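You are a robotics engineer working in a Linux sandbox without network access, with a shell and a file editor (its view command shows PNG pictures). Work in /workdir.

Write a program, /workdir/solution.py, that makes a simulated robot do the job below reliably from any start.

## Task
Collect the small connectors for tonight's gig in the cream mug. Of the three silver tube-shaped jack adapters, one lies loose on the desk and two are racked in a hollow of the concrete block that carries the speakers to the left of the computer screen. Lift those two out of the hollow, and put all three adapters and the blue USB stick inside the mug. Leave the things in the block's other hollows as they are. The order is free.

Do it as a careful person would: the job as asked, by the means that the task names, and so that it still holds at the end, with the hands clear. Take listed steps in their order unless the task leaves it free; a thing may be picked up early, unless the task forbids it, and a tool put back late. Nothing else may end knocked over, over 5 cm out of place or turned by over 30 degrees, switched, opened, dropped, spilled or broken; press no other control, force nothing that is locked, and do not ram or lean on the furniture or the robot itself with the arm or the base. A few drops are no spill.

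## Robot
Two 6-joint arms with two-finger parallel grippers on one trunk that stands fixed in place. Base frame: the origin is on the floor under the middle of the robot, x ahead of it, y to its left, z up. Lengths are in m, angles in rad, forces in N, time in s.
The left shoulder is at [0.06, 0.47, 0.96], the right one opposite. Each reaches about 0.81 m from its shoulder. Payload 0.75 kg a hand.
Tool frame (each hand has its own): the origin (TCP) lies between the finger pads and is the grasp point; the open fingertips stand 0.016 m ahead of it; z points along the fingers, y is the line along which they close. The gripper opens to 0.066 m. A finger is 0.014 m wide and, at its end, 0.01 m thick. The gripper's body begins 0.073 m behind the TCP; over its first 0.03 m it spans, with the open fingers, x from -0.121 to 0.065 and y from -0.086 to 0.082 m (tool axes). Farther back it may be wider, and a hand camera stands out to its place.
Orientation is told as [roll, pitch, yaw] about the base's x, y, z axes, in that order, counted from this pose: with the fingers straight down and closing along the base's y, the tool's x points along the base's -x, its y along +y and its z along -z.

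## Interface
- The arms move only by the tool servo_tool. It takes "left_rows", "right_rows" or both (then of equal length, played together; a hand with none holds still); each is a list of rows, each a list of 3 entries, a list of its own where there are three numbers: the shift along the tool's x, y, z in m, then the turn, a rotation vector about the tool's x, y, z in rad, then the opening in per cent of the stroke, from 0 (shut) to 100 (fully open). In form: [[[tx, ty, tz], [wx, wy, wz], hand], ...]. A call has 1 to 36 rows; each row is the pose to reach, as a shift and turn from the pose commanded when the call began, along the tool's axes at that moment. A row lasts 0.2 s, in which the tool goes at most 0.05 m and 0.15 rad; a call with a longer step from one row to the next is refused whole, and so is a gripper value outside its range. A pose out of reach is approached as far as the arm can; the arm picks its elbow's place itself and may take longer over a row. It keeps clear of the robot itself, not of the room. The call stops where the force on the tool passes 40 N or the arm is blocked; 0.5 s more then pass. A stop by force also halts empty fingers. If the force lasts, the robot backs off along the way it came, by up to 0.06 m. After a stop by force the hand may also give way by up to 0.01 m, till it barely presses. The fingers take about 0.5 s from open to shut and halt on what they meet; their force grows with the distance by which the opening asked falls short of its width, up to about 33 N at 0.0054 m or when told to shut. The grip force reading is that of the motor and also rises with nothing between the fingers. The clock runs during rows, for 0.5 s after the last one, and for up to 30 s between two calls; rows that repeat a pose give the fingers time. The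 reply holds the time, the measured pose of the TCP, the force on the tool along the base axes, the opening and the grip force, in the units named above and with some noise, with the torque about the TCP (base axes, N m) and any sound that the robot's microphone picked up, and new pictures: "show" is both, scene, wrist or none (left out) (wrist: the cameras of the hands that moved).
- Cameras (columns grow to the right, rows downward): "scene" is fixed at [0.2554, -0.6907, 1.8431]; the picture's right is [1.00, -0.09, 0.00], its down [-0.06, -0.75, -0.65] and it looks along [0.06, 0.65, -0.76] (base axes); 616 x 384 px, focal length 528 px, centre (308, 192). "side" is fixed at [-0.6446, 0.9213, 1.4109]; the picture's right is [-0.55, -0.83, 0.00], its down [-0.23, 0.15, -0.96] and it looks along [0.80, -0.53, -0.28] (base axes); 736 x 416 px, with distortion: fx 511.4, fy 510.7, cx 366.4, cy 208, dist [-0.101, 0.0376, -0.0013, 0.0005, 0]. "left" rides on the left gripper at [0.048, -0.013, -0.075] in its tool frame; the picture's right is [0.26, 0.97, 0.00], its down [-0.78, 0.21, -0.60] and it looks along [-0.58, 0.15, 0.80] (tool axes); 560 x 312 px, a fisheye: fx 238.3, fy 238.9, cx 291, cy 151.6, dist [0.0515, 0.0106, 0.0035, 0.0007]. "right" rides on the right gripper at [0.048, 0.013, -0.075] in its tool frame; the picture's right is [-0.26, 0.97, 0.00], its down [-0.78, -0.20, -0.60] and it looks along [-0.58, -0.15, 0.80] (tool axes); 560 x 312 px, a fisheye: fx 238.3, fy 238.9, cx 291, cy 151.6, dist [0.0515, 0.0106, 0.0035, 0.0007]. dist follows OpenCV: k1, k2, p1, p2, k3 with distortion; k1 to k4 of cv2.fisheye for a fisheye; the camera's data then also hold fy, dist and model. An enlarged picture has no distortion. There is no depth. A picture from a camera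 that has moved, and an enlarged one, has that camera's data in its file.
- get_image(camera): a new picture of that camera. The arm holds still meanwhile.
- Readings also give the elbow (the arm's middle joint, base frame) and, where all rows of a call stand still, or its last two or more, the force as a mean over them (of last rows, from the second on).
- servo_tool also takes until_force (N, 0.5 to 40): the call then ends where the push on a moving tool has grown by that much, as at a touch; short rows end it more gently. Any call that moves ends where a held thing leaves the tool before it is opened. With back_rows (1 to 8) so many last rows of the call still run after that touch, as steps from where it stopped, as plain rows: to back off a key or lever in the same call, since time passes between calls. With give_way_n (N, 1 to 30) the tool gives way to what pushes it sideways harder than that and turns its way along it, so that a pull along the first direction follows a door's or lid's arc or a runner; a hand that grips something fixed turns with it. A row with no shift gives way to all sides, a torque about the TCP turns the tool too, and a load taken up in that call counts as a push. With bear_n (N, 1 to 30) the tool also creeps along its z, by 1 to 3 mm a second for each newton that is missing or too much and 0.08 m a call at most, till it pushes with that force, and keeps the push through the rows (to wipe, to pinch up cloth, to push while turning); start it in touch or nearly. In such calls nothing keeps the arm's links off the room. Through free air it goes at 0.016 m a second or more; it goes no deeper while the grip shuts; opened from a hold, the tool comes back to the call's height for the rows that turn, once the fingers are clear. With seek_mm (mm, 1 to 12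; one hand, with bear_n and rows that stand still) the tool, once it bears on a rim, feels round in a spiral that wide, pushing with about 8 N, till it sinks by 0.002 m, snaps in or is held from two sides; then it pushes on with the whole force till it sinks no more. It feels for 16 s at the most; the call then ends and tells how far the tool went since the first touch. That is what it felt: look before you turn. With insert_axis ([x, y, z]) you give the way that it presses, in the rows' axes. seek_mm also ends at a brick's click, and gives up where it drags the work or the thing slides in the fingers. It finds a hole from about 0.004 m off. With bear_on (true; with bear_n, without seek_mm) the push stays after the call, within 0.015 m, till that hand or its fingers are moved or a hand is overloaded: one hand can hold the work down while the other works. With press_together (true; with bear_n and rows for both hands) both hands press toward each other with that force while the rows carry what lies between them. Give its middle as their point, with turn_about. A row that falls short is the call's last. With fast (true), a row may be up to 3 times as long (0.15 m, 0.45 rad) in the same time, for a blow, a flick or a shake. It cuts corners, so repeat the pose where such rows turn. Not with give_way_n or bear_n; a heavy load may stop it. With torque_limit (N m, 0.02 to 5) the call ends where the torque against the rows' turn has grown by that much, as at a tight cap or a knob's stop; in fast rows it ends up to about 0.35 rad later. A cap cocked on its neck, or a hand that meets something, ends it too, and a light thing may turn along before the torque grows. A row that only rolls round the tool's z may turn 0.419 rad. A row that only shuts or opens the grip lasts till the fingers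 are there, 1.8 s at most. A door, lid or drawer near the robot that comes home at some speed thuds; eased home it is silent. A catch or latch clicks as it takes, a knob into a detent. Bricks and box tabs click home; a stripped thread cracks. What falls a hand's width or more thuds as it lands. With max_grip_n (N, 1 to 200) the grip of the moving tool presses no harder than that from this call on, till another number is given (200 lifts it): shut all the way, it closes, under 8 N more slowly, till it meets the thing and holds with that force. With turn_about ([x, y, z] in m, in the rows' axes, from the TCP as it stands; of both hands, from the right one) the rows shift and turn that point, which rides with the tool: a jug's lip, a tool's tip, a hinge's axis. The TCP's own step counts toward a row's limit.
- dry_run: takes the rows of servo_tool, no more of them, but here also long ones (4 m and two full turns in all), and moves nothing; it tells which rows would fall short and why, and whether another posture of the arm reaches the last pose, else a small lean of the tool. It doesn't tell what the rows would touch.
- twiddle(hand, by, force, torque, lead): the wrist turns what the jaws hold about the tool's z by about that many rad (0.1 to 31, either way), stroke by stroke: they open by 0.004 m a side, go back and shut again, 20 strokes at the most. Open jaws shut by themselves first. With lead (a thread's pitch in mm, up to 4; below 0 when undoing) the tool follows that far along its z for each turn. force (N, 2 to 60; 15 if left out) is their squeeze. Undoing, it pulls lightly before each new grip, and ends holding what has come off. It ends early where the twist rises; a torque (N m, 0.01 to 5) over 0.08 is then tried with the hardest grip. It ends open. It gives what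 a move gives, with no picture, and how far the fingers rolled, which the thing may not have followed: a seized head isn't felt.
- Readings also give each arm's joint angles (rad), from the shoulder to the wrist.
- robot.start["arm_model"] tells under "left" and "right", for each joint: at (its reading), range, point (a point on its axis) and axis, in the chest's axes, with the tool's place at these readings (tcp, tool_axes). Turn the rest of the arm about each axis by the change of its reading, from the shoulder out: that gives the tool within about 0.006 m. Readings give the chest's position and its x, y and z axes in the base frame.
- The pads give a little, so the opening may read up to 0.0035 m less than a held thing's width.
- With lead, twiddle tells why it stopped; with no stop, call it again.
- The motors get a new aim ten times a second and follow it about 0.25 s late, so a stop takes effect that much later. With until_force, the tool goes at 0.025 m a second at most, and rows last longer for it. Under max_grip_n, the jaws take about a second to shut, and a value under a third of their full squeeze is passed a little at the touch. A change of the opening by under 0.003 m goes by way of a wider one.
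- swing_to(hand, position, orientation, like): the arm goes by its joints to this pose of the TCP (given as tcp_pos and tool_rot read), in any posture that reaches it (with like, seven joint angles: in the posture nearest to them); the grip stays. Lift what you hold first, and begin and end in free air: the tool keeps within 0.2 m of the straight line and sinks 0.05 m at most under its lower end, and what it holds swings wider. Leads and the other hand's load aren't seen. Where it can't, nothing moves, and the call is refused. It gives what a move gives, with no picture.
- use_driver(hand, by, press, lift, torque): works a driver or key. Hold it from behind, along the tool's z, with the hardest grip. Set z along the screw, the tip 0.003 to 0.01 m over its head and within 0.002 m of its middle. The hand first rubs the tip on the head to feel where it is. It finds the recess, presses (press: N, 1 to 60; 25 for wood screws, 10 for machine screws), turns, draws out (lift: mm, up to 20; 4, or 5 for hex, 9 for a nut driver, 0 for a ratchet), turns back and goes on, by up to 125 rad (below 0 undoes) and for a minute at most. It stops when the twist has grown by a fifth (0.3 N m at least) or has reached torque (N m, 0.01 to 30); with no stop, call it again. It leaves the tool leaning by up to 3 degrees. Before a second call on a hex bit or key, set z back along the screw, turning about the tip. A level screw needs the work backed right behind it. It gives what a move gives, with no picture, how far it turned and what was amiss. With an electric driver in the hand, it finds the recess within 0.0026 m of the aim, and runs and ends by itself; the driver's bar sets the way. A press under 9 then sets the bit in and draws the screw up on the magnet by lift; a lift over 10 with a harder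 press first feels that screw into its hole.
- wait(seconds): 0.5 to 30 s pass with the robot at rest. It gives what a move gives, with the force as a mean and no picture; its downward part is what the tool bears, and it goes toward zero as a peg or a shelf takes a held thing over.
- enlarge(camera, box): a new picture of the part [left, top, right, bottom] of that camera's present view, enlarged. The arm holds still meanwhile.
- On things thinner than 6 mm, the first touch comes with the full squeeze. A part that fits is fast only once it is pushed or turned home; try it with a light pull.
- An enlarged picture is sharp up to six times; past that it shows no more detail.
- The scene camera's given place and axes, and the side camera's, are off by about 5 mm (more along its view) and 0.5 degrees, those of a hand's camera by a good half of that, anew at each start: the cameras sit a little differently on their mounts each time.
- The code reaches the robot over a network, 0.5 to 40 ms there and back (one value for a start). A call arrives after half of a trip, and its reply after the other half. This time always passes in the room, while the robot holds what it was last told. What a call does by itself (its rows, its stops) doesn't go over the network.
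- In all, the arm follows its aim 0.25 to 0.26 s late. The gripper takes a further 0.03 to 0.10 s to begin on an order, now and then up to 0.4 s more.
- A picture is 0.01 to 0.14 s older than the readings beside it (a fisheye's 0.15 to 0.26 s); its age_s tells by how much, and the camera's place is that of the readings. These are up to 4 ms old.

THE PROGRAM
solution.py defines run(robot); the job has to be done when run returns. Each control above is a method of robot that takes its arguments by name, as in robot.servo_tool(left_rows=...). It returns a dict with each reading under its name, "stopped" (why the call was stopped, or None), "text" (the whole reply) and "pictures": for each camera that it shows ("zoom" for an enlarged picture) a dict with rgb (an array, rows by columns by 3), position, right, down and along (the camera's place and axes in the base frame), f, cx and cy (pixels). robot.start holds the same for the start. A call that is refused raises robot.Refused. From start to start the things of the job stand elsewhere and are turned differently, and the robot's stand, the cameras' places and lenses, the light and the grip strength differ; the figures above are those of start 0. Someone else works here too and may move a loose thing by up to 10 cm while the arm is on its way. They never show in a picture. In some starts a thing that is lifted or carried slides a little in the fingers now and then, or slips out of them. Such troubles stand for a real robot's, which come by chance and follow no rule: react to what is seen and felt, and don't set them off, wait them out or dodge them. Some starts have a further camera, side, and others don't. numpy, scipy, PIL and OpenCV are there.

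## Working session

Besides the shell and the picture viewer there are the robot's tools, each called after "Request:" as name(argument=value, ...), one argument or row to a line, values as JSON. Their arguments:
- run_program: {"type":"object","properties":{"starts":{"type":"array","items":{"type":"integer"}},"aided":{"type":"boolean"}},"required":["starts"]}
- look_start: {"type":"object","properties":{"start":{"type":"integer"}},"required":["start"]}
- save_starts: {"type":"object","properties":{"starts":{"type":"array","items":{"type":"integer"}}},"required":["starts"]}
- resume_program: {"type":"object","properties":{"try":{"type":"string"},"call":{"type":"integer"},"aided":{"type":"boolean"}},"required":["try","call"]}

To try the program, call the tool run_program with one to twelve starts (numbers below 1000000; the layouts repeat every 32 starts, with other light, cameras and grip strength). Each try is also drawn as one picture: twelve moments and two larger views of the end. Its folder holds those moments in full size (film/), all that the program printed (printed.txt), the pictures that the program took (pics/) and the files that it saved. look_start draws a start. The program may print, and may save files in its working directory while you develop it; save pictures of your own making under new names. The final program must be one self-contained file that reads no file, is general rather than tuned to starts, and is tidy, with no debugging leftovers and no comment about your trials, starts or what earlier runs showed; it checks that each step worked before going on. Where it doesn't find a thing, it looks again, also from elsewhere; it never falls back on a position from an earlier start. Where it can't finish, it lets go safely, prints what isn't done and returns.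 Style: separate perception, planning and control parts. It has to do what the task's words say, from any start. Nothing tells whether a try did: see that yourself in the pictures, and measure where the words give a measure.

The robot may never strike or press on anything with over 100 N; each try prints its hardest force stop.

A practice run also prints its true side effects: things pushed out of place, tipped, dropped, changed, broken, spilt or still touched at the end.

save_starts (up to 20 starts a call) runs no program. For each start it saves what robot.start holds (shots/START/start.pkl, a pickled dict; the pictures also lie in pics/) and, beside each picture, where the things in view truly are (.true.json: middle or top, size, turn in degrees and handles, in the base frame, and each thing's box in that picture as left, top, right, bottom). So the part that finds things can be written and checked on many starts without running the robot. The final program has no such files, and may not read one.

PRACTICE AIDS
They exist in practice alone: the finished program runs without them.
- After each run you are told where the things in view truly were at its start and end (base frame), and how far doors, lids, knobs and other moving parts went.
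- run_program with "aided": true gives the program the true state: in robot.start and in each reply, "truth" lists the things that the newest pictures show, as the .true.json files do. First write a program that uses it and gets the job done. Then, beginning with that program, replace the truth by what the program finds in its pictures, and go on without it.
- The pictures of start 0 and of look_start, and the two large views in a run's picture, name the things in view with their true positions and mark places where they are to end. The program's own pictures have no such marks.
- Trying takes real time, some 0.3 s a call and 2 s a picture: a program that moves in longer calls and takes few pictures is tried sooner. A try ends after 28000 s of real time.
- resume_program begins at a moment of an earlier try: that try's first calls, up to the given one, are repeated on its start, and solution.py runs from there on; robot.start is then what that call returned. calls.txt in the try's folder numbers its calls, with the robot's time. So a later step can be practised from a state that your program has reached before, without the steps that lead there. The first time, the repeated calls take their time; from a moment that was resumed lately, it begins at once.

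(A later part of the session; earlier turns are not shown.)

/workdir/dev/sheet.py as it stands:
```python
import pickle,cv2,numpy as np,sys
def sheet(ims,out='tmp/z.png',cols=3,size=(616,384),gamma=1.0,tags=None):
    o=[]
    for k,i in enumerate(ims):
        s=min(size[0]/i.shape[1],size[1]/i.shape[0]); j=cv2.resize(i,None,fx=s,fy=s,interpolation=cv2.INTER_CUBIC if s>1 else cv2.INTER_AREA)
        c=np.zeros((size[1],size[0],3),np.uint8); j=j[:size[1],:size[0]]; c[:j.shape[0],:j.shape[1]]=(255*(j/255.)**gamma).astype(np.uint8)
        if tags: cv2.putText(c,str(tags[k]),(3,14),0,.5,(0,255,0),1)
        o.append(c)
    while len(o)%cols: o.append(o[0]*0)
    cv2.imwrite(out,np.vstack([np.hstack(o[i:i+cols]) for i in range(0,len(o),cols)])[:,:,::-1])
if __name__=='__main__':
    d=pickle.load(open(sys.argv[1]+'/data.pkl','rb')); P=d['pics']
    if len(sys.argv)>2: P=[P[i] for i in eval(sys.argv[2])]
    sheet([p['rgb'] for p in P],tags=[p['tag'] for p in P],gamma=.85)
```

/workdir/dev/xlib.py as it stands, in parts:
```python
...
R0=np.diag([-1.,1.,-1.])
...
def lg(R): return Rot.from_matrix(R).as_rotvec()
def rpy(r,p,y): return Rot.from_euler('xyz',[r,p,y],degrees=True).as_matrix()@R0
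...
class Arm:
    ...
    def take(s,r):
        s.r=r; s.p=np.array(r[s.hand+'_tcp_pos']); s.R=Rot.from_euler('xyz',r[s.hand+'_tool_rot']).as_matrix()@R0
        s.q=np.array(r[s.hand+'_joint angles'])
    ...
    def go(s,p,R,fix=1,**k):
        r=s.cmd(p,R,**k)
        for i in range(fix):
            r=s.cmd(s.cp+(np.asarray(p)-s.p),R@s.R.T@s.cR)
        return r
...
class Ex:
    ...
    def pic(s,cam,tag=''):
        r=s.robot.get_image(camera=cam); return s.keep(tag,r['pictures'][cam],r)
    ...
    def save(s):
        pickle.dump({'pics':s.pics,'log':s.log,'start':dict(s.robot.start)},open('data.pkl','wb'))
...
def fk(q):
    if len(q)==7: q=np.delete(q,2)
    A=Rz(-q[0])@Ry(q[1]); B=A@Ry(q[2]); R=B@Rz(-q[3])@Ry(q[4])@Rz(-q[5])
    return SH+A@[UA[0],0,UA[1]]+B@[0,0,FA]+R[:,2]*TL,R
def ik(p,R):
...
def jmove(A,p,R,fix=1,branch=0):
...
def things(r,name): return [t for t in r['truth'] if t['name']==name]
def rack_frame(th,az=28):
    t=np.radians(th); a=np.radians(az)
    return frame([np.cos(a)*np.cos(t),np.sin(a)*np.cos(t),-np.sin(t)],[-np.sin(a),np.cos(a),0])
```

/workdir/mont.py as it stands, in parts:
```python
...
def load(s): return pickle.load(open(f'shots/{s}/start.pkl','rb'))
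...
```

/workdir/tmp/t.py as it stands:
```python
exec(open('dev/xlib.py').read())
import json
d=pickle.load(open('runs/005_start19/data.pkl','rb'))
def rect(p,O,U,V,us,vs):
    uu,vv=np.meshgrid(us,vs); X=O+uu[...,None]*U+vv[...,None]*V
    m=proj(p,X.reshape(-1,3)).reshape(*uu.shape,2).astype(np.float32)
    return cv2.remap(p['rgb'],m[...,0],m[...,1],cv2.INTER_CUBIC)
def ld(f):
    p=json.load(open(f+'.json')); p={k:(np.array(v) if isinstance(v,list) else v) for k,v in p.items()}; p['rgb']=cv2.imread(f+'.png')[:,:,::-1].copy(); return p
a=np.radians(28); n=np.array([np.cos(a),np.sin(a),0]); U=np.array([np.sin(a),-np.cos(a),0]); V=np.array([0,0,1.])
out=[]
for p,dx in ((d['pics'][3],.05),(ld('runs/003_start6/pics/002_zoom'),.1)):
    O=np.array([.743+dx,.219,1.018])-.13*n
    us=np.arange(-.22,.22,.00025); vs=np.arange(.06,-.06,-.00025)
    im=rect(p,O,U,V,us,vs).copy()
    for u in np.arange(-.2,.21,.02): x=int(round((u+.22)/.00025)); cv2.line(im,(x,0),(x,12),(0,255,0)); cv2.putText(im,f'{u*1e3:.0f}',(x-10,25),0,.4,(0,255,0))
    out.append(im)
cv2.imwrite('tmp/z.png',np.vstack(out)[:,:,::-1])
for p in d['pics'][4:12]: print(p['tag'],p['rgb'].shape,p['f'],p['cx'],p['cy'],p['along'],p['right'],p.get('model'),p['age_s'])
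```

View /workdir/tmp/z.png

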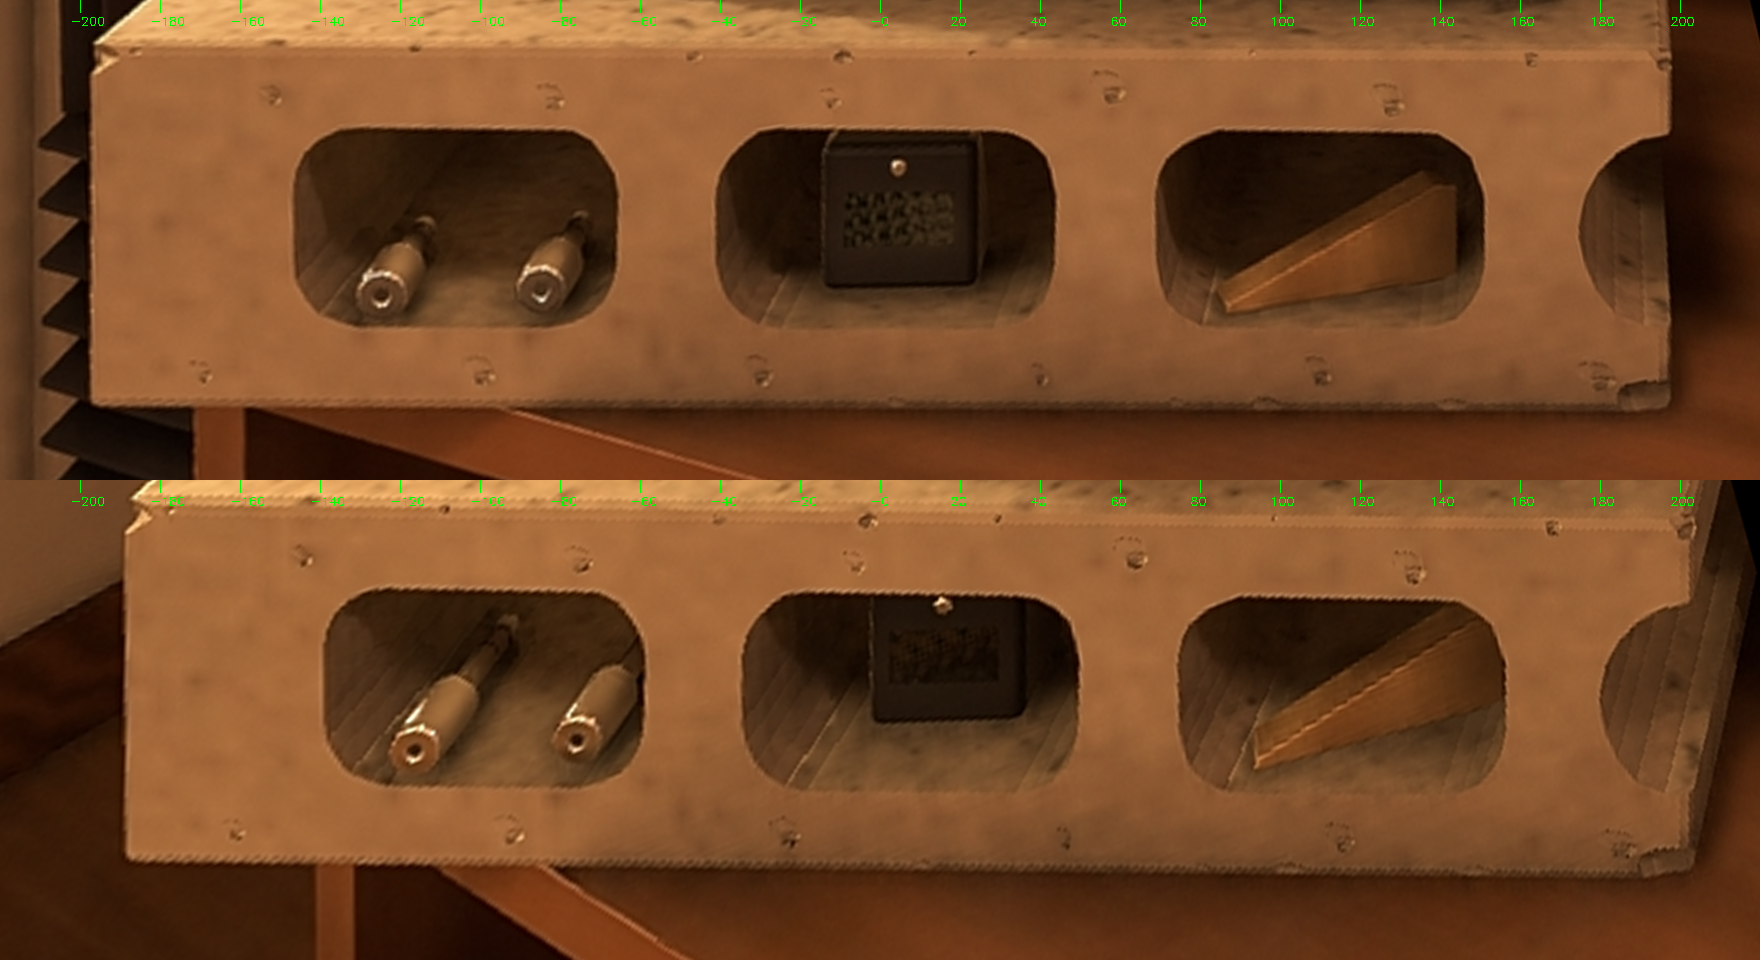

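```bash
cd /workdir
cat > tmp/t2.py <<'E'
exec(open('tmp/t.py').read().split('out=[]')[0])
from scipy.optimize import least_squares
from scipy.ndimage import map_coordinates,gaussian_filter
O=np.array([.793,.219,1.018])-.13*n
for p,cs in ((d['pics'][2],[-.106]),(d['pics'][3],[-.106,.0015,.110])):
  us=np.arange(-.22,.22,.0002); vs=np.arange(.06,-.06,-.0002)
  im=gaussian_filter(np.log(rect(p,O,U,V,us,vs)[...,0]+5.),1.5)
  for c in cs:
    pts=[]
    for a_ in np.radians(np.arange(0,360,3)):
        dr=np.array([np.cos(a_),np.sin(a_)]); r0=1/((abs(dr[0])/.041)**4+(abs(dr[1])/.025)**4)**.25
        rs=r0+np.arange(-.004,.004,.00005); P=np.array([c,.0033])+rs[:,None]*dr
        v=map_coordinates(im,[(.06-P[:,1])/.0002,(P[:,0]+.22)/.0002],order=1); pts.append(P[np.argmax(np.gradient(v))])
    pts=np.array(pts)*1e3*1.0057
    def res(x):
        q=np.abs(pts-x[:2])-(x[2:4]-x[4]); return np.linalg.norm(np.maximum(q,0),axis=1)+np.minimum(q.max(1),0)-x[4]
    s=least_squares(res,[c*1e3,3,41,25,16],loss='soft_l1',f_scale=.2); print(s.x,np.median(abs(s.fun)),np.percentile(abs(s.fun),90))
print()
qs=[];
for l in d['log'][-48:]:
    r=l[4]; Rr=Rot.from_euler('xyz',r['left_tool_rot']).as_matrix()@R0
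    qm=ik(r['left_tcp_pos'],Rr)[0]; qc=ik(l[2],l[3])[0]; qs.append((qc,qm))
q0=qs[0][1]
for qc,qm in qs[:32]: print(np.round((qm-q0)*1e3).astype(int),np.round((qc-qm)*1e3,1))
E
python3 tmp/t2.py
```

```text
[-106.7837    2.9308   40.7041   24.9479   16.6882] 0.18186979064032016 0.4141585536509627
[-106.9781    3.073    40.5591   24.8101   16.5054] 0.1475505761813629 0.41691488280219524
[ 1.313   2.8423 42.5252 24.7771 16.7798] 0.16295042790395087 0.5379221574996713
[110.4539   2.7703  41.1503  24.3267  16.0659] 0.21667479837586257 2.292777663909211

[0 0 0 0 0 0] [ -1.9  -8.5 -11.   17.2  -6.6  -9.6]
[ 0  2 -8  2  2 -4] [ -1.2  -5.9 -11.   17.2  -6.4  -9.4]
[  1   5 -15   2   2  -7] [ -0.7  -3.9 -12.9  18.6  -5.1  -9.4]
[  1  10 -24   6   2 -13] [  0.9  -4.1 -11.9  16.4  -3.4  -7.2]
[  1  16 -32   7   2 -15] [  1.7  -5.2 -12.8  17.7  -1.3  -8.5]
[  3  18 -39  10   6 -20] [  0.7  -2.7 -13.7  16.5  -3.4  -7.5]
[  3  18 -37   7   5 -17] [-0.5 -7.1 -7.2 17.7 -4.4 -7. ]
[  3  18 -38  10   6 -16] [ -1.6 -12.1   2.   13.2  -6.6  -3.8]
[  2  18 -29   8   4 -14] [ -2.1 -17.1   1.1  13.1  -7.4  -2.9]
[  3  18 -23   8   5 -10] [ -3.5 -22.1   3.4  11.3 -10.1  -2.6]
[  1  18 -16   6   4  -7] [ -3.  -26.7   5.   11.5 -10.2  -2.1]
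[ 1 18 -6  3  2 -2] [ -3.8 -31.2   3.   11.8 -10.8  -3.6]
[-1 18  2  1  0  3] [ -3.  -35.8   2.9  11.8  -9.9  -5.3]
[-1 18  9  1 -1  4] [ -4.  -40.5   4.3  10.8 -11.6  -3. ]
[-1 18  9  1 -1  4] [ -2.8 -35.6  -3.7  12.6  -9.7  -6.5]
[-1 17  8  1  0  3] [ -1.6 -30.7 -10.9  13.9  -8.   -8.6]
[-1 16  9  1 -2  2] [ -2.7 -30.  -15.2  16.   -6.4 -12.4]
[-1 17  5  2 -1 -5] [ -3.6 -32.1 -14.6  16.6  -7.3 -11.1]
[-1 17  1  2  0 -8] [ -4.5 -32.9 -13.6  18.6  -8.5 -12.3]
[ -2  15   2   4  -3 -15] [ -4.4 -31.9 -17.6  18.7  -5.2 -10.8]
[ -5  15  -2   6  -1 -18] [ -3.4 -32.8 -17.3  18.6  -6.6 -12.3]
[ -5  16 -10   7   0 -24] [ -4.  -34.7 -12.3  19.4  -7.1 -11.8]
[ -5  15 -11   7  -2 -24] [ -2.6 -33.1  -8.7  17.4  -5.9  -6.9]
[ -5  15 -12   8  -1 -19] [ -1.4 -32.3  -3.8  14.3  -6.9  -6.9]
[ -5  15 -11   8  -1 -16] [ -0.5 -30.8  -1.4  12.6  -6.6  -4.8]
[ -5  15 -11   6   0 -12] [  0.3 -30.    1.6  12.9  -7.7  -3.9]
[-6 14 -7  4 -3 -6] [  1.6 -27.9   0.7  12.8  -5.4  -5.4]
[-4 14 -1  2 -1  2] [  0.7 -27.2  -1.8  12.9  -7.6  -8.1]
[-2 13  2  1 -3  5] [  0.2 -24.9  -1.2  12.1  -5.8  -5.8]
[-2 13  4  0 -4  8] [  1.1 -24.2  -0.7  11.7  -5.2  -4.9]
[-2 14  2  1 -1  7] [ -0.2 -26.5  -1.7  12.5  -7.5  -8.5]
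[-2 14  3  1 -2  5] [ -1.1 -27.2  -5.5  14.7  -6.7 -11.3]
```

```bash
cd /workdir; cat > dev/e3.py <<'E'
def qgo(A,q,n=2,hold=1):
    q0=ik(A.cp,A.cR)[0]; ps=[fk(q0+(q-q0)*i/n) for i in range(1,n+1)]; ps+=[ps[-1]]*hold
    rows=[[list(A.cR.T@(a-A.cp)),list(lg(A.cR.T@b)),A.grip] for a,b in ps]
    r=A.robot.servo_tool(**{A.hand+'_rows':rows}); A.cp,A.cR=ps[-1]; A.take(r)
    A.log.append(('q',A.hand,A.cp.copy(),A.cR.copy(),{a:b for a,b in r.items() if a!='pictures'}))
def cycle(L):
    q=ik(L.cp,L.cR)[0]; L.log.append(('mark',))
    a=np.array([.012,.04,.03,.02,.02,.02])*[1,1,-1,1,-1,1]
    for k in (-1,-1.2,-1.3,1,1.2,1.3,0): qgo(L,q+k*a)
    L.log.append(('end',))
def run(robot):
    e=Ex(robot); L=e.L
    e.Rt.go([.25,-.55,1.15],rpy(0,0,0),fix=0)
    ad=np.array([t['centre'] for t in things(robot.start,'jack adapter') if t['centre'][2]>.9])
    lo=np.array([t['centre'] for t in things(robot.start,'jack adapter') if t['centre'][2]<.9][0])
    C=ad.mean(0); n=np.array([np.cos(.49),np.sin(.49),0]); M=C-.024*n
    cycle(L)
    for th,d,up in ((50,.2,.03),(25,.2,.06),(25,.1,.03),(25,.055,.025)):
        R=rack_frame(th); P=M-n*d+[0,0,up]
        jmove(L,P,R,fix=1)
        p=e.pic('left',f'view{d}')
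        if d==.1: cycle(L)
    jmove(L,M-n*.15+[0,0,.03],R,fix=0)
    for pitch,h in ((20,.17),(30,.12)):
        jmove(L,lo+[0,.02,h],rpy(0,-pitch,0),fix=1); e.pic('left','desk')
    cycle(L)
    e.save()
E
cat dev/xlib.py dev/e3.py > solution.py
```

```text
(no output)
```

Request:
run_program(
  starts=[6,32,48],
  aided=true,
)

```text
start 6: the program ran to its end; ended at 46 s after 42 calls; force stops 0; side effects: none; picture: runs/006_start6/film.png
truly, at the start (base frame, m): jack adapter middle [0.692, 0.283, 1.0], turned -58.0 degrees; mug middle [0.488, -0.03, 0.847], turned 132.0 degrees; jack adapter middle [0.714, 0.25, 1.0], turned -60.0 degrees; jack adapter middle [0.524, 0.13, 0.806], turned -90.0 degrees; usb stick middle [0.596, 0.07, 0.804], turned -90.0 degrees; floor lamp switch middle [0.635, 0.93, 0.991], turned to 24.0 degrees (shut 0.0, open 24.0); piano f 2 key middle [0.441, -0.119, 0.73], turned to -0.0 degrees (shut 0.0, open 3.0); piano e 2 key middle [0.442, -0.097, 0.73], turned to -0.0 degrees (shut 0.0, open 3.0); piano g 2 key middle [0.442, -0.143, 0.73], turned to -0.0 degrees (shut 0.0, open 3.0); ctrl key middle [0.49, -0.289, 0.807], slid to -0.0 (shut 0.0, open 0.002); piano a 2 key middle [0.442, -0.167, 0.73], turned to -0.0 degrees (shut 0.0, open 3.0); piano d 2 key middle [0.443, -0.072, 0.731], turned to -0.0 degrees (shut 0.0, open 3.0); piano c 2 key middle [0.442, -0.048, 0.73], turned to -0.0 degrees (shut 0.0, open 3.0); piano b 2 key middle [0.441, -0.191, 0.73], turned to -0.0 degrees (shut 0.0, open 3.0); fn key middle [0.489, -0.313, 0.807], slid to -0.0 (shut 0.0, open 0.002); piano c 3 key middle [0.442, -0.213, 0.73], turned to -0.0 degrees (shut 0.0, open 3.0)
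truly, at the end (base frame, m): jack adapter middle [0.769, 0.293, 1.0], turned -70.0 degrees; mug middle [0.488, -0.03, 0.847], turned 132.0 degrees; jack adapter middle [0.714, 0.25, 1.0], turned -60.0 degrees; jack adapter middle [0.524, 0.13, 0.806], turned -90.0 degrees; usb stick middle [0.596, 0.07, 0.804], turned -90.0 degrees; recorder record button middle [0.622, 0.242, 0.875], slid to -0.0 (shut 0.0, open 0.002); recorder play button middle [0.618, 0.26, 0.875], slid to -0.0 (shut 0.0, open 0.002); recorder check button middle [0.614, 0.278, 0.875], slid to -0.0 (shut 0.0, open 0.002); recorder new button middle [0.61, 0.296, 0.875], slid to -0.0 (shut 0.0, open 0.002); recorder power button middle [0.606, 0.314, 0.875], slid to -0.0 (shut 0.0, open 0.002); portable recorder middle [0.638, 0.283, 0.848], turned -78.0 degrees; pocket tuner middle [0.761, 0.176, 1.013], turned -59.0 degrees; piano c 2 key middle [0.442, -0.048, 0.73], turned to -0.0 degrees (shut 0.0, open 3.0); piano d 2 key middle [0.443, -0.072, 0.731], turned to -0.0 degrees (shut 0.0, open 3.0); wooden wedge middle [0.801, 0.069, 1.006], turned -130.0 degrees; interface link button middle [0.625, -0.129, 0.836], slid to -0.0 (shut 0.0, open 0.002)
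truly, parts that move: floor lamp switch turns from 0 (shut) to 24 (open) degrees: 24 at the start, 24 to 24 on the way, 24 at the end; piano f 2 key turns from 0 (shut) to 3 (open) degrees: -0 at the start, -0 to -0 on the way, -0 at the end; piano e 2 key turns from 0 (shut) to 3 (open) degrees: -0 at the start, -0 to -0 on the way, -0 at the end; piano g 2 key turns from 0 (shut) to 3 (open) degrees: -0 at the start, -0 to -0 on the way, -0 at the end; ctrl key slides from 0 (shut) to 2 (open) mm: -0 at the start, -0 to -0 on the way, -0 at the end; piano a 2 key turns from 0 (shut) to 3 (open) degrees: -0 at the start, -0 to -0 on the way, -0 at the end; piano d 2 key turns from 0 (shut) to 3 (open) degrees: -0 at the start, -0 to -0 on the way, -0 at the end; piano c 2 key turns from 0 (shut) to 3 (open) degrees: -0 at the start, -0 to -0 on the way, -0 at the end

start 32: the program ran to its end; ended at 46 s after 42 calls; force stops 0; side effects: none; picture: runs/006_start32/film.png
truly, at the start (base frame, m): jack adapter middle [0.592, 0.283, 1.0], turned -58.0 degrees; mug middle [0.379, -0.068, 0.847], turned -79.0 degrees; jack adapter middle [0.614, 0.25, 1.0], turned -60.0 degrees; jack adapter middle [0.424, 0.13, 0.806], turned -90.0 degrees; usb stick middle [0.496, 0.07, 0.804], turned -90.0 degrees; ctrl key middle [0.39, -0.289, 0.807], slid to -0.0 (shut 0.0, open 0.002); shift key middle [0.408, -0.299, 0.809], slid to -0.0 (shut 0.0, open 0.002); fn key middle [0.389, -0.313, 0.807], slid to -0.0 (shut 0.0, open 0.002); floor lamp switch middle [0.535, 0.93, 0.991], turned to 24.0 degrees (shut 0.0, open 24.0); caps key middle [0.426, -0.295, 0.81], slid to -0.0 (shut 0.0, open 0.002); tab key middle [0.444, -0.293, 0.812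], slid to -0.0 (shut 0.0, open 0.002); interface mute button middle [0.525, -0.164, 0.836], slid to -0.0 (shut 0.0, open 0.002); interface link button middle [0.525, -0.129, 0.836], slid to -0.0 (shut 0.0, open 0.002); tick key middle [0.462, -0.289, 0.814], slid to -0.0 (shut 0.0, open 0.002); a key middle [0.425, -0.321, 0.81], slid to -0.0 (shut 0.0, open 0.002); interface level dial middle [0.538, -0.231, 0.846], turned to 130.0 degrees (shut 0.0, open 270.0)
truly, at the end (base frame, m): jack adapter middle [0.592, 0.283, 1.0], turned -58.0 degrees; mug middle [0.379, -0.068, 0.847], turned -79.0 degrees; jack adapter middle [0.614, 0.25, 1.0], turned -60.0 degrees; jack adapter middle [0.424, 0.13, 0.806], turned -90.0 degrees; usb stick middle [0.496, 0.07, 0.804], turned -90.0 degrees; recorder record button middle [0.522, 0.242, 0.875], slid to -0.0 (shut 0.0, open 0.002); portable recorder middle [0.538, 0.283, 0.848], turned -78.0 degrees; pocket tuner middle [0.661, 0.176, 1.013], turned -59.0 degrees; piano c 2 key middle [0.342, -0.048, 0.73], turned to -0.0 degrees (shut 0.0, open 3.0); piano d 2 key middle [0.343, -0.072, 0.731], turned to -0.0 degrees (shut 0.0, open 3.0); interface link button middle [0.525, -0.129, 0.836], slid to -0.0 (shut 0.0, open 0.002); piano e 2 key middle [0.342, -0.096, 0.73], turned to -0.0 degrees (shut 0.0, open 3.0); interface cut button middle [0.556, -0.129, 0.842], slid to -0.0 (shut 0.0, open 0.002); wooden wedge middle [0.701, 0.069, 1.006], turned -130.0 degrees; piano f 2 key middle [0.341, -0.119, 0.73], turned to -0.0 degrees (shut 0.0, open 3.0); interface 48v button middle [0.586, -0.13, 0.848], slid to -0.0 (shut 0.0, open 0.002)
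truly, parts that move: ctrl key slides from 0 (shut) to 2 (open) mm: -0 at the start, -0 to -0 on the way, -0 at the end; shift key slides from 0 (shut) to 2 (open) mm: -0 at the start, -0 to -0 on the way, -0 at the end; fn key slides from 0 (shut) to 2 (open) mm: -0 at the start, -0 to -0 on the way, -0 at the end; floor lamp switch turns from 0 (shut) to 24 (open) degrees: 24 at the start, 24 to 24 on the way, 24 at the end; caps key slides from 0 (shut) to 2 (open) mm: -0 at the start, -0 to -0 on the way, -0 at the end; tab key slides from 0 (shut) to 2 (open) mm: -0 at the start, -0 to -0 on the way, -0 at the end; interface mute button slides from 0 (shut) to 2 (open) mm: -0 at the start, -0 to -0 on the way, -0 at the end; interface link button slides from 0 (shut) to 2 (open) mm: -0 at the start, -0 to -0 on the way, -0 at the end

start 48: the program ran to its end; ended at 44 s after 41 calls; force stops 0; side effects: none; picture: runs/006_start48/film.png
truly, at the start (base frame, m): jack adapter middle [0.692, 0.633, 1.0], turned -58.0 degrees; mug middle [0.477, 0.374, 0.847], turned -111.0 degrees; jack adapter middle [0.714, 0.6, 1.0], turned -60.0 degrees; jack adapter middle [0.524, 0.48, 0.806], turned -90.0 degrees; usb stick middle [0.596, 0.42, 0.804], turned -90.0 degrees; synth c 3 key middle [0.454, -0.523, 0.834], turned to -0.0 degrees (shut 0.0, open 3.0); synth d 3 key middle [0.455, -0.546, 0.834], turned to -0.0 degrees (shut 0.0, open 3.0); synth e 3 key middle [0.454, -0.569, 0.834], turned to -0.0 degrees (shut 0.0, open 3.0); synth c sharp 3 key middle [0.492, -0.533, 0.841], turned to -0.0 degrees (shut 0.0, open 3.0); synth f 3 key middle [0.453, -0.588, 0.834], turned to -0.0 degrees (shut 0.0, open 3.0); synth d sharp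 3 key middle [0.492, -0.559, 0.841], turned to -0.0 degrees (shut 0.0, open 3.0); synth g 3 key middle [0.454, -0.611, 0.834], turned to -0.0 degrees (shut 0.0, open 3.0); synth f sharp 3 key middle [0.492, -0.597, 0.841], turned to -0.0 degrees (shut 0.0, open 3.0); synth a 3 key middle [0.454, -0.633, 0.834], turned to -0.0 degrees (shut 0.0, open 3.0); wrist rest middle [0.496, -0.433, 0.812], turned -90.0 degrees; synth g sharp 3 key middle [0.492, -0.622, 0.841], turned to -0.0 degrees (shut 0.0, open 3.0)
truly, at the end (base frame, m): jack adapter middle [0.692, 0.633, 1.0], turned -58.0 degrees; mug middle [0.477, 0.374, 0.847], turned -111.0 degrees; jack adapter middle [0.761, 0.635, 1.0], turned -58.0 degrees; jack adapter middle [0.524, 0.48, 0.806], turned -90.0 degrees; usb stick middle [0.596, 0.42, 0.804], turned -90.0 degrees; recorder record button middle [0.622, 0.592, 0.875], slid to -0.0 (shut 0.0, open 0.002); recorder play button middle [0.618, 0.61, 0.875], slid to -0.0 (shut 0.0, open 0.002); recorder check button middle [0.614, 0.628, 0.875], slid to -0.0 (shut 0.0, open 0.002); recorder new button middle [0.61, 0.646, 0.875], slid to -0.0 (shut 0.0, open 0.002); recorder power button middle [0.606, 0.664, 0.875], slid to -0.0 (shut 0.0, open 0.002); portable recorder middle [0.638, 0.633, 0.848], turned -78.0 degrees; pocket tuner middle [0.761, 0.526, 1.013], turned -59.0 degrees; piano c 2 key middle [0.442, 0.302, 0.73], turned to -0.0 degrees (shut 0.0, open 3.0); piano d 2 key middle [0.443, 0.278, 0.731], turned to -0.0 degrees (shut 0.0, open 3.0); wooden wedge middle [0.801, 0.419, 1.006], turned -130.0 degrees; interface link button middle [0.625, 0.221, 0.836], slid to -0.0 (shut 0.0, open 0.002)
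truly, parts that move: synth c 3 key turns from 0 (shut) to 3 (open) degrees: -0 at the start, -0 to -0 on the way, -0 at the end; synth d 3 key turns from 0 (shut) to 3 (open) degrees: -0 at the start, -0 to -0 on the way, -0 at the end; synth e 3 key turns from 0 (shut) to 3 (open) degrees: -0 at the start, -0 to -0 on the way, -0 at the end; synth c sharp 3 key turns from 0 (shut) to 3 (open) degrees: -0 at the start, -0 to -0 on the way, -0 at the end; synth f 3 key turns from 0 (shut) to 3 (open) degrees: -0 at the start, -0 to -0 on the way, -0 at the end; synth d sharp 3 key turns from 0 (shut) to 3 (open) degrees: -0 at the start, -0 to -0 on the way, -0 at the end; synth g 3 key turns from 0 (shut) to 3 (open) degrees: -0 at the start, -0 to -0 on the way, -0 at the end; synth f sharp 3 key turns from 0 (shut) to 3 (open) degrees: -0 at the start, -0 to -0 on the way, -0 at the end
```

```bash
cd /workdir; python3 -c "
import sys; sys.path.insert(0,'dev')
from sheet import *
ims=[];tags=[]
for s in (6,48):
    d=pickle.load(open(f'runs/006_start{s}/data.pkl','rb'))
    for p in d['pics']: ims.append(p['rgb']); tags.append(f'{s} '+p['tag'])
    for l in d['log']:
        if len(l)>1 and l[1]=='left':
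            a=[t['centre'] for t in l[4]['truth'] if t['name']=='jack adapter'] if 'truth' in l[4] else None
            if l[0]=='move': print(s,l[4]['time'],l[4]['left_tcp_pos'],a,[x for x in l[4]['text'].split('\n') if 'sound' in x or 'hear' in x])
sheet(ims,tags=tags,size=(560,312),gamma=.85)
"
```

```text
6 17.1 [0.5051, 0.1591, 1.0271] [[0.692, 0.283, 1.0], [0.714, 0.25, 1.0], [0.524, 0.13, 0.806]] []
6 19.5 [0.5067, 0.1597, 1.0496] [[0.692, 0.283, 1.0], [0.714, 0.25, 1.0], [0.524, 0.13, 0.806]] []
6 21.8 [0.5946, 0.2076, 1.03] [[0.692, 0.283, 1.0], [0.714, 0.25, 1.0], [0.524, 0.13, 0.806]] []
6 31.7 [0.6335, 0.2286, 1.0253] [[0.769, 0.293, 1.0], [0.714, 0.25, 1.0], [0.524, 0.13, 0.806]] []
6 36.3 [0.5242, 0.1505, 0.9654] [[0.769, 0.293, 1.0], [0.714, 0.25, 1.0], [0.524, 0.13, 0.806]] []
6 38.4 [0.5241, 0.1502, 0.9244] [[0.769, 0.293, 1.0], [0.714, 0.25, 1.0], [0.524, 0.13, 0.806]] []
48 14.2 [0.5053, 0.5099, 1.0285] [[0.692, 0.633, 1.0], [0.714, 0.6, 1.0], [0.524, 0.48, 0.806]] []
48 16.6 [0.505, 0.5097, 1.0607] [[0.692, 0.633, 1.0], [0.714, 0.6, 1.0], [0.524, 0.48, 0.806]] []
48 18.9 [0.595, 0.5585, 1.0311] [[0.692, 0.633, 1.0], [0.714, 0.6, 1.0], [0.524, 0.48, 0.806]] []
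48 28.7 [0.6339, 0.5788, 1.0235] [[0.692, 0.633, 1.0], [0.761, 0.635, 1.0], [0.524, 0.48, 0.806]] []
48 34.1 [0.5232, 0.5002, 0.9756] [[0.692, 0.633, 1.0], [0.761, 0.635, 1.0], [0.524, 0.48, 0.806]] []
48 36.3 [0.5225, 0.5, 0.9193] [[0.692, 0.633, 1.0], [0.761, 0.635, 1.0], [0.524, 0.48, 0.806]] []
```

View /workdir/tmp/z.png

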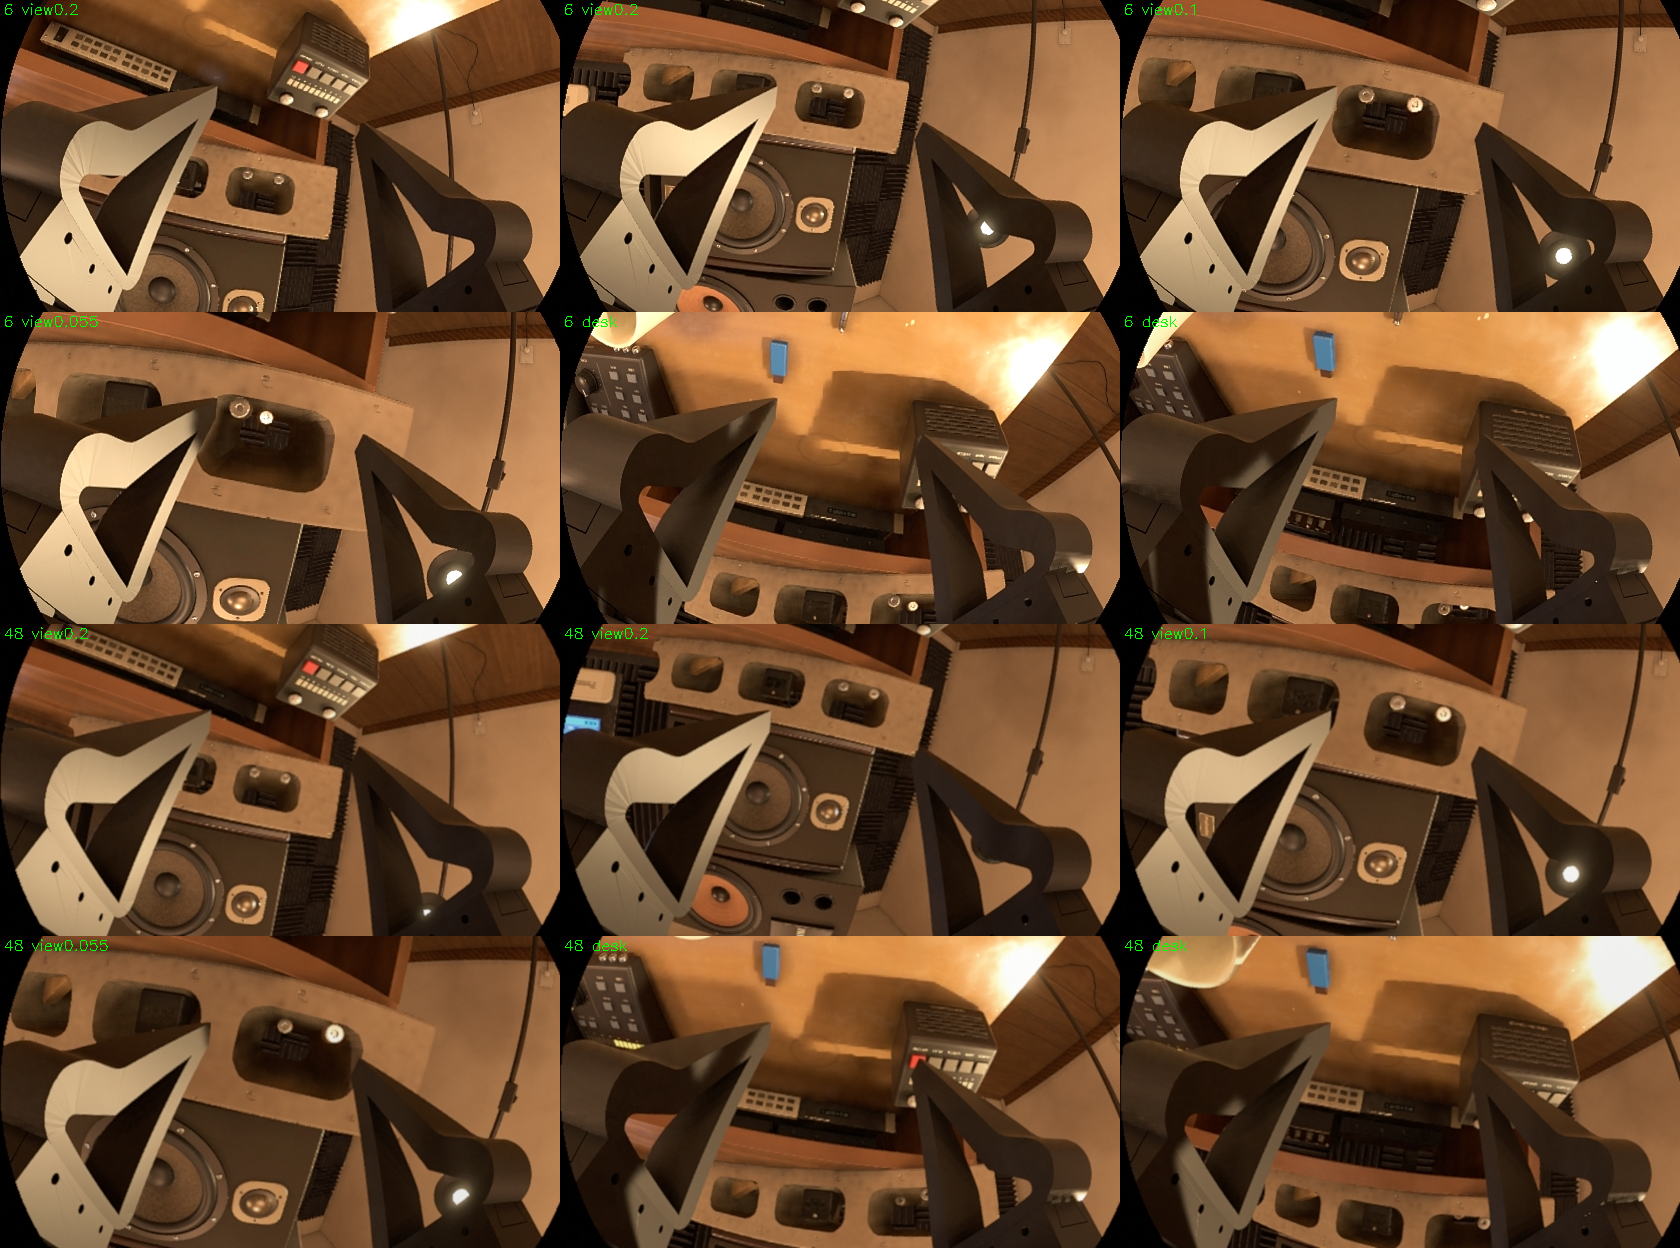

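```bash
cd /workdir
cat > tmp/t.py <<'E'
exec(open('dev/xlib.py').read())
def jac(q):
    p,R=fk(q); J=np.zeros((6,6))
    for i in range(6):
        d=np.zeros(6); d[i]=1e-6; p2,R2=fk(q+d); J[:3,i]=(p2-p)/1e-6; J[3:,i]=lg(R2@R.T)/1e-6
    return J
for s in (6,32,48):
    d=pickle.load(open(f'runs/006_start{s}/data.pkl','rb')); cyc=[]; 
    print('start',s,d['start']['left_tcp_pos'],d['start']['left_tool_rot'],d['start']['left_force'])
    for l in d['log']:
        if l[0]=='mark': cyc=[]
        elif l[0]=='q':
            r=l[4]; Rr=Rot.from_euler('xyz',r['left_tool_rot']).as_matrix()@R0
            qm=ik(r['left_tcp_pos'],Rr)[0]; qc=ik(l[2],l[3])[0]
            cyc.append((qc-qm,jac(qm).T@np.r_[r['left_force'],r['left_ft_torque']],qm))
        elif l[0]=='end':
            o=np.array([c[0] for c in cyc])*1e3; t=np.array([c[1] for c in cyc]); sg=np.array([1,1,-1,1,-1,1])
            print(' q',np.round(cyc[0][2],2))
            print('  band',np.round((o[4:6].mean(0)-o[1:3].mean(0))/2*sg,1),'big step',np.round((o[3]-o[0])/2*sg,1),'centre',np.round((o[4:6].mean(0)+o[1:3].mean(0))/2,1))
            print('  tauf',np.round((t[4:6].mean(0)-t[1:3].mean(0))/2*sg,2),'centre',np.round((t[4:6].mean(0)+t[1:3].mean(0))/2,2))
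    if s==6:
        print(np.round(o,1)); print(np.round(t,2))
E
python3 tmp/t.py
```

```text
start 6 [0.348, 0.6944, 1.0701] [-0.021, 0.03, 0.0] [-0.5, -0.2, 0.2]
 q [-0.67  0.02  1.51 -0.02  1.66 -0.68]
  band [ 2.5 14.4  6.1  1.3  6.3  2.8] big step [ 0.9 14.3  7.3  4.   7.4  1.6] centre [ 0.7 -4.3 -1.4  0.8  0.7  1.5]
  tauf [-0.1   0.84 -4.94 -0.12 -3.44 -0.01] centre [ 0.06  0.73  0.35 -0.05 -0.12  0.01]
 q [ 0.74  0.59  1.21 -1.2   1.19  1.61]
  band [ 2.8 19.2  7.3  4.4  2.2 -0.7] big step [ 1.9 19.9  6.2  2.3  7.5  1. ] centre [ -2.2 -22.2  -7.5  12.9  -5.5  -6. ]
  tauf [-3.97 -1.19 -3.36  0.73 -4.32 -0.05] centre [ 0.59  1.04  0.24  0.12 -0.29 -0.  ]
 q [ 0.72  0.48  1.4  -0.46  0.91  0.92]
  band [ 2.3 19.3  6.5  3.7  5.4 -0.7] big step [ 3.  19.5  8.2  3.   5.4  2.4] centre [ -1.7 -21.9  -3.5  18.7  -5.5  -7.4]
  tauf [-1.49  0.33 -4.99  0.25 -3.71 -0.04] centre [ 0.34  0.35 -0.5  -0.   -0.39  0.01]
[[ -4.6 -42.8   5.1  12.5   1.1  -9.3]
 [ -3.3 -40.8   3.5  15.4  -1.   -5.1]
 [ -4.7 -41.6   2.4  14.5   0.8  -8.2]
 [  1.4  -3.8 -11.2  18.4  -9.7  -4.6]
 [  0.2  -4.   -8.4  23.  -14.3  -9.9]
 [  1.1  -1.3 -11.5  21.8  -7.4  -6.4]
 [ -3.6 -43.5   3.6  15.8   2.1  -8.7]]
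[[ 2.31  0.31 -5.47 -0.03 -4.48  0.11]
 [ 1.84 -0.03 -5.62 -0.28 -4.17  0.04]
 [ 1.83  0.07 -5.37 -0.22 -4.04  0.05]
 [-1.45  0.97  5.7   0.32  4.13 -0.01]
 [-1.2   1.08  5.7   0.45  4.   -0.02]
 [-1.1   0.28  3.28  0.04  2.64 -0.04]
 [ 1.7   0.42 -5.24 -0.1  -4.3   0.12]]
start 32 [0.3583, 0.6811, 1.104] [-0.019, 0.032, 0.002] [0.1, -0.3, -0.5]
 q [-0.63  0.04  1.37 -0.02  1.78 -0.63]
  band [ 2.1 12.6  3.2  2.1  6.7  3.8] big step [ 1.8 15.6  7.   3.3  5.2  1. ] centre [ 0.6 -5.2  1.2 -2.8 -1.5  1.8]
  tauf [-0.16  0.45 -4.   -0.19 -3.05 -0.01] centre [ 0.24  0.14 -0.4   0.09 -0.32 -0.  ]
 q [ 0.89  0.36  1.6  -1.23  1.28  1.81]
  band [ 1.9 16.2  4.1  4.2  3.9  3.1] big step [ 2.5 17.6  5.5  3.1  5.3  3.3] centre [ -3.1 -19.4  -7.7  11.9  -7.4  -4. ]
  tauf [-2.71 -1.34 -2.4   0.5  -2.91 -0.06] centre [-0.22  0.96  0.74  0.37  0.01  0.03]
 q [ 0.88  0.29  1.76 -0.57  0.86  1.18]
  band [ 0.9 15.6  5.6  4.1  2.7 -1.9] big step [ 1.2 17.2  5.5  6.8  6.4 -3.4] centre [ -2.8 -18.8  -6.6  22.4  -4.4 -12.5]
  tauf [-0.85 -0.21 -3.65  0.29 -2.71 -0.08] centre [ 0.46  0.64 -0.27  0.04 -0.44 -0.01]
start 48 [0.1436, 0.7201, 1.1549] [-0.012, 0.005, 0.002] [0.3, -0.6, 0.4]
 q [-1.26 -0.29  1.56 -0.02  1.91 -1.26]
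  band [-0.5 12.6  7.5  3.9  1.   3.2] big step [ 1.9 11.6  9.6  4.4 -0.9  3.9] centre [ 4.8 -4.3 -1.9 -1.7  0.4  3.2]
  tauf [ 0.07  0.22 -3.5  -0.03 -2.37  0.01] centre [ 0.12  0.54  0.35  0.04 -0.12  0.01]
 q [-0.02  0.15  1.89 -1.52  0.44  1.69]
  band [ 1.9 16.4  5.3  4.2  2.1 -3.6] big step [ 0.6 15.8  3.4 -0.   5.8  5.1] centre [ -2.8 -16.7  -5.3  15.4  -5.1  -8.7]
  tauf [-1.07 -1.81 -2.25  0.38 -1.21 -0.  ] centre [ 0.29  0.96  0.12  0.   -0.33  0.  ]
 q [-0.09  0.14  1.97  0.04  0.54 -0.14]
  band [ 3.1 18.6  6.1 -5.   4.7  6.8] big step [ 6.  18.8  5.2 -2.5  9.7 10.6] centre [ -1.6 -15.6  -5.7  19.5   4.   -9.4]
  tauf [-0.31 -0.71 -3.17 -0.09 -2.15  0.01] centre [ 0.16  0.31 -0.56 -0.   -0.41 -0.02]
```

```bash
cd /workdir; cat > tmp/t.py <<'E'
exec(open('dev/xlib.py').read())
for s in (6,32,48):
    d=pickle.load(open(f'runs/006_start{s}/data.pkl','rb')); cyc=[]; 
    p0=np.array(d['start']['left_tcp_pos']); Rs=Rot.from_euler('xyz',d['start']['left_tool_rot']).as_matrix()
    print('start',s,p0,d['start']['left_tool_rot'])
    q0=ik(p0,Rs@R0)[0]; tot=q0[1]+q0[2]+q0[4]-np.pi
    pn,_=fk(q0-tot*np.array([0,.55,.28,0,.17,0])); print(' nominal guess',pn)
    for l in d['log']:
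        if l[0]=='mark': cyc=[]
        elif l[0]=='q':
            r=l[4]; Rr=Rot.from_euler('xyz',r['left_tool_rot']).as_matrix()@R0
            qm=ik(r['left_tcp_pos'],Rr)[0]; qc=ik(pn+Rs.T@(l[2]-p0),Rs.T@l[3])[0]
            cyc.append((qc-qm,qm))
        elif l[0]=='end':
            o=np.array([c[0] for c in cyc])*1e3; sg=np.array([1,1,-1,1,-1,1])
            print(' q',np.round(cyc[0][1],2),'band',np.round((o[3:6].mean(0)-o[:3].mean(0))/2*sg,1),'centre',np.round((o[3:6].mean(0)+o[:3].mean(0))/2,1))
E
python3 tmp/t.py
```

```text
start 6 [0.348  0.6944 1.0701] [-0.021, 0.03, 0.0]
 nominal guess [0.3486 0.6949 1.0805]
 q [-0.67  0.02  1.51 -0.02  1.66 -0.68] band [ 2.3 14.6  7.6  1.7  5.8  2.5] centre [ -0.  -23.9 -12.4   2.   -5.    0.9]
 q [ 0.74  0.59  1.21 -1.2   1.19  1.61] band [ 1.5 19.9  7.1  3.4  4.6 -0.3] centre [ -0.2 -23.4  -9.  -25.3   1.2   2.8]
 q [ 0.72  0.48  1.4  -0.46  0.91  0.92] band [ 1.6 19.8  7.2  3.2  5.7 -0.1] centre [  0.2 -24.6  -3.4 -26.7  -5.9   9.2]
start 32 [0.3583 0.6811 1.104 ] [-0.019, 0.032, 0.002]
 nominal guess [0.3581 0.681  1.1145]
 q [-0.63  0.04  1.37 -0.02  1.78 -0.63] band [ 2.5 14.   5.8  2.   5.2  3.1] centre [ -0.7 -26.   -8.6   0.7  -8.3  -1.4]
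 q [ 0.89  0.36  1.6  -1.23  1.28  1.81] band [ 1.2 17.1  4.5  3.2  5.   3.3] centre [ -0.3 -21.6  -1.3 -27.    2.1   9.3]
 q [ 0.88  0.29  1.76 -0.57  0.86  1.18] band [ 0.2 16.5  5.6  4.3  4.4 -2.3] centre [ -0.7 -19.8  -1.4 -28.1  -4.9  13. ]
start 48 [0.1436 0.7201 1.1549] [-0.012, 0.005, 0.002]
 nominal guess [0.1434 0.7196 1.1578]
 q [-1.26 -0.29  1.56 -0.02  1.91 -1.26] band [ 0.6 12.3  8.6  3.9  0.   3.6] centre [  2.  -11.   -6.7  -0.2  -1.3  -1.2]
 q [-0.02  0.15  1.89 -1.52  0.44  1.69] band [ 1.2 16.3  4.6  2.3  3.4 -0.4] centre [ -0.8 -21.1  -4.5  -1.7  -0.7  -0.9]
 q [-0.09  0.14  1.97  0.04  0.54 -0.14] band [ 3.9 18.8  5.8 -4.7  6.4  8.4] centre [ -0.2 -19.   -7.9   3.2   1.8  -2.6]
```

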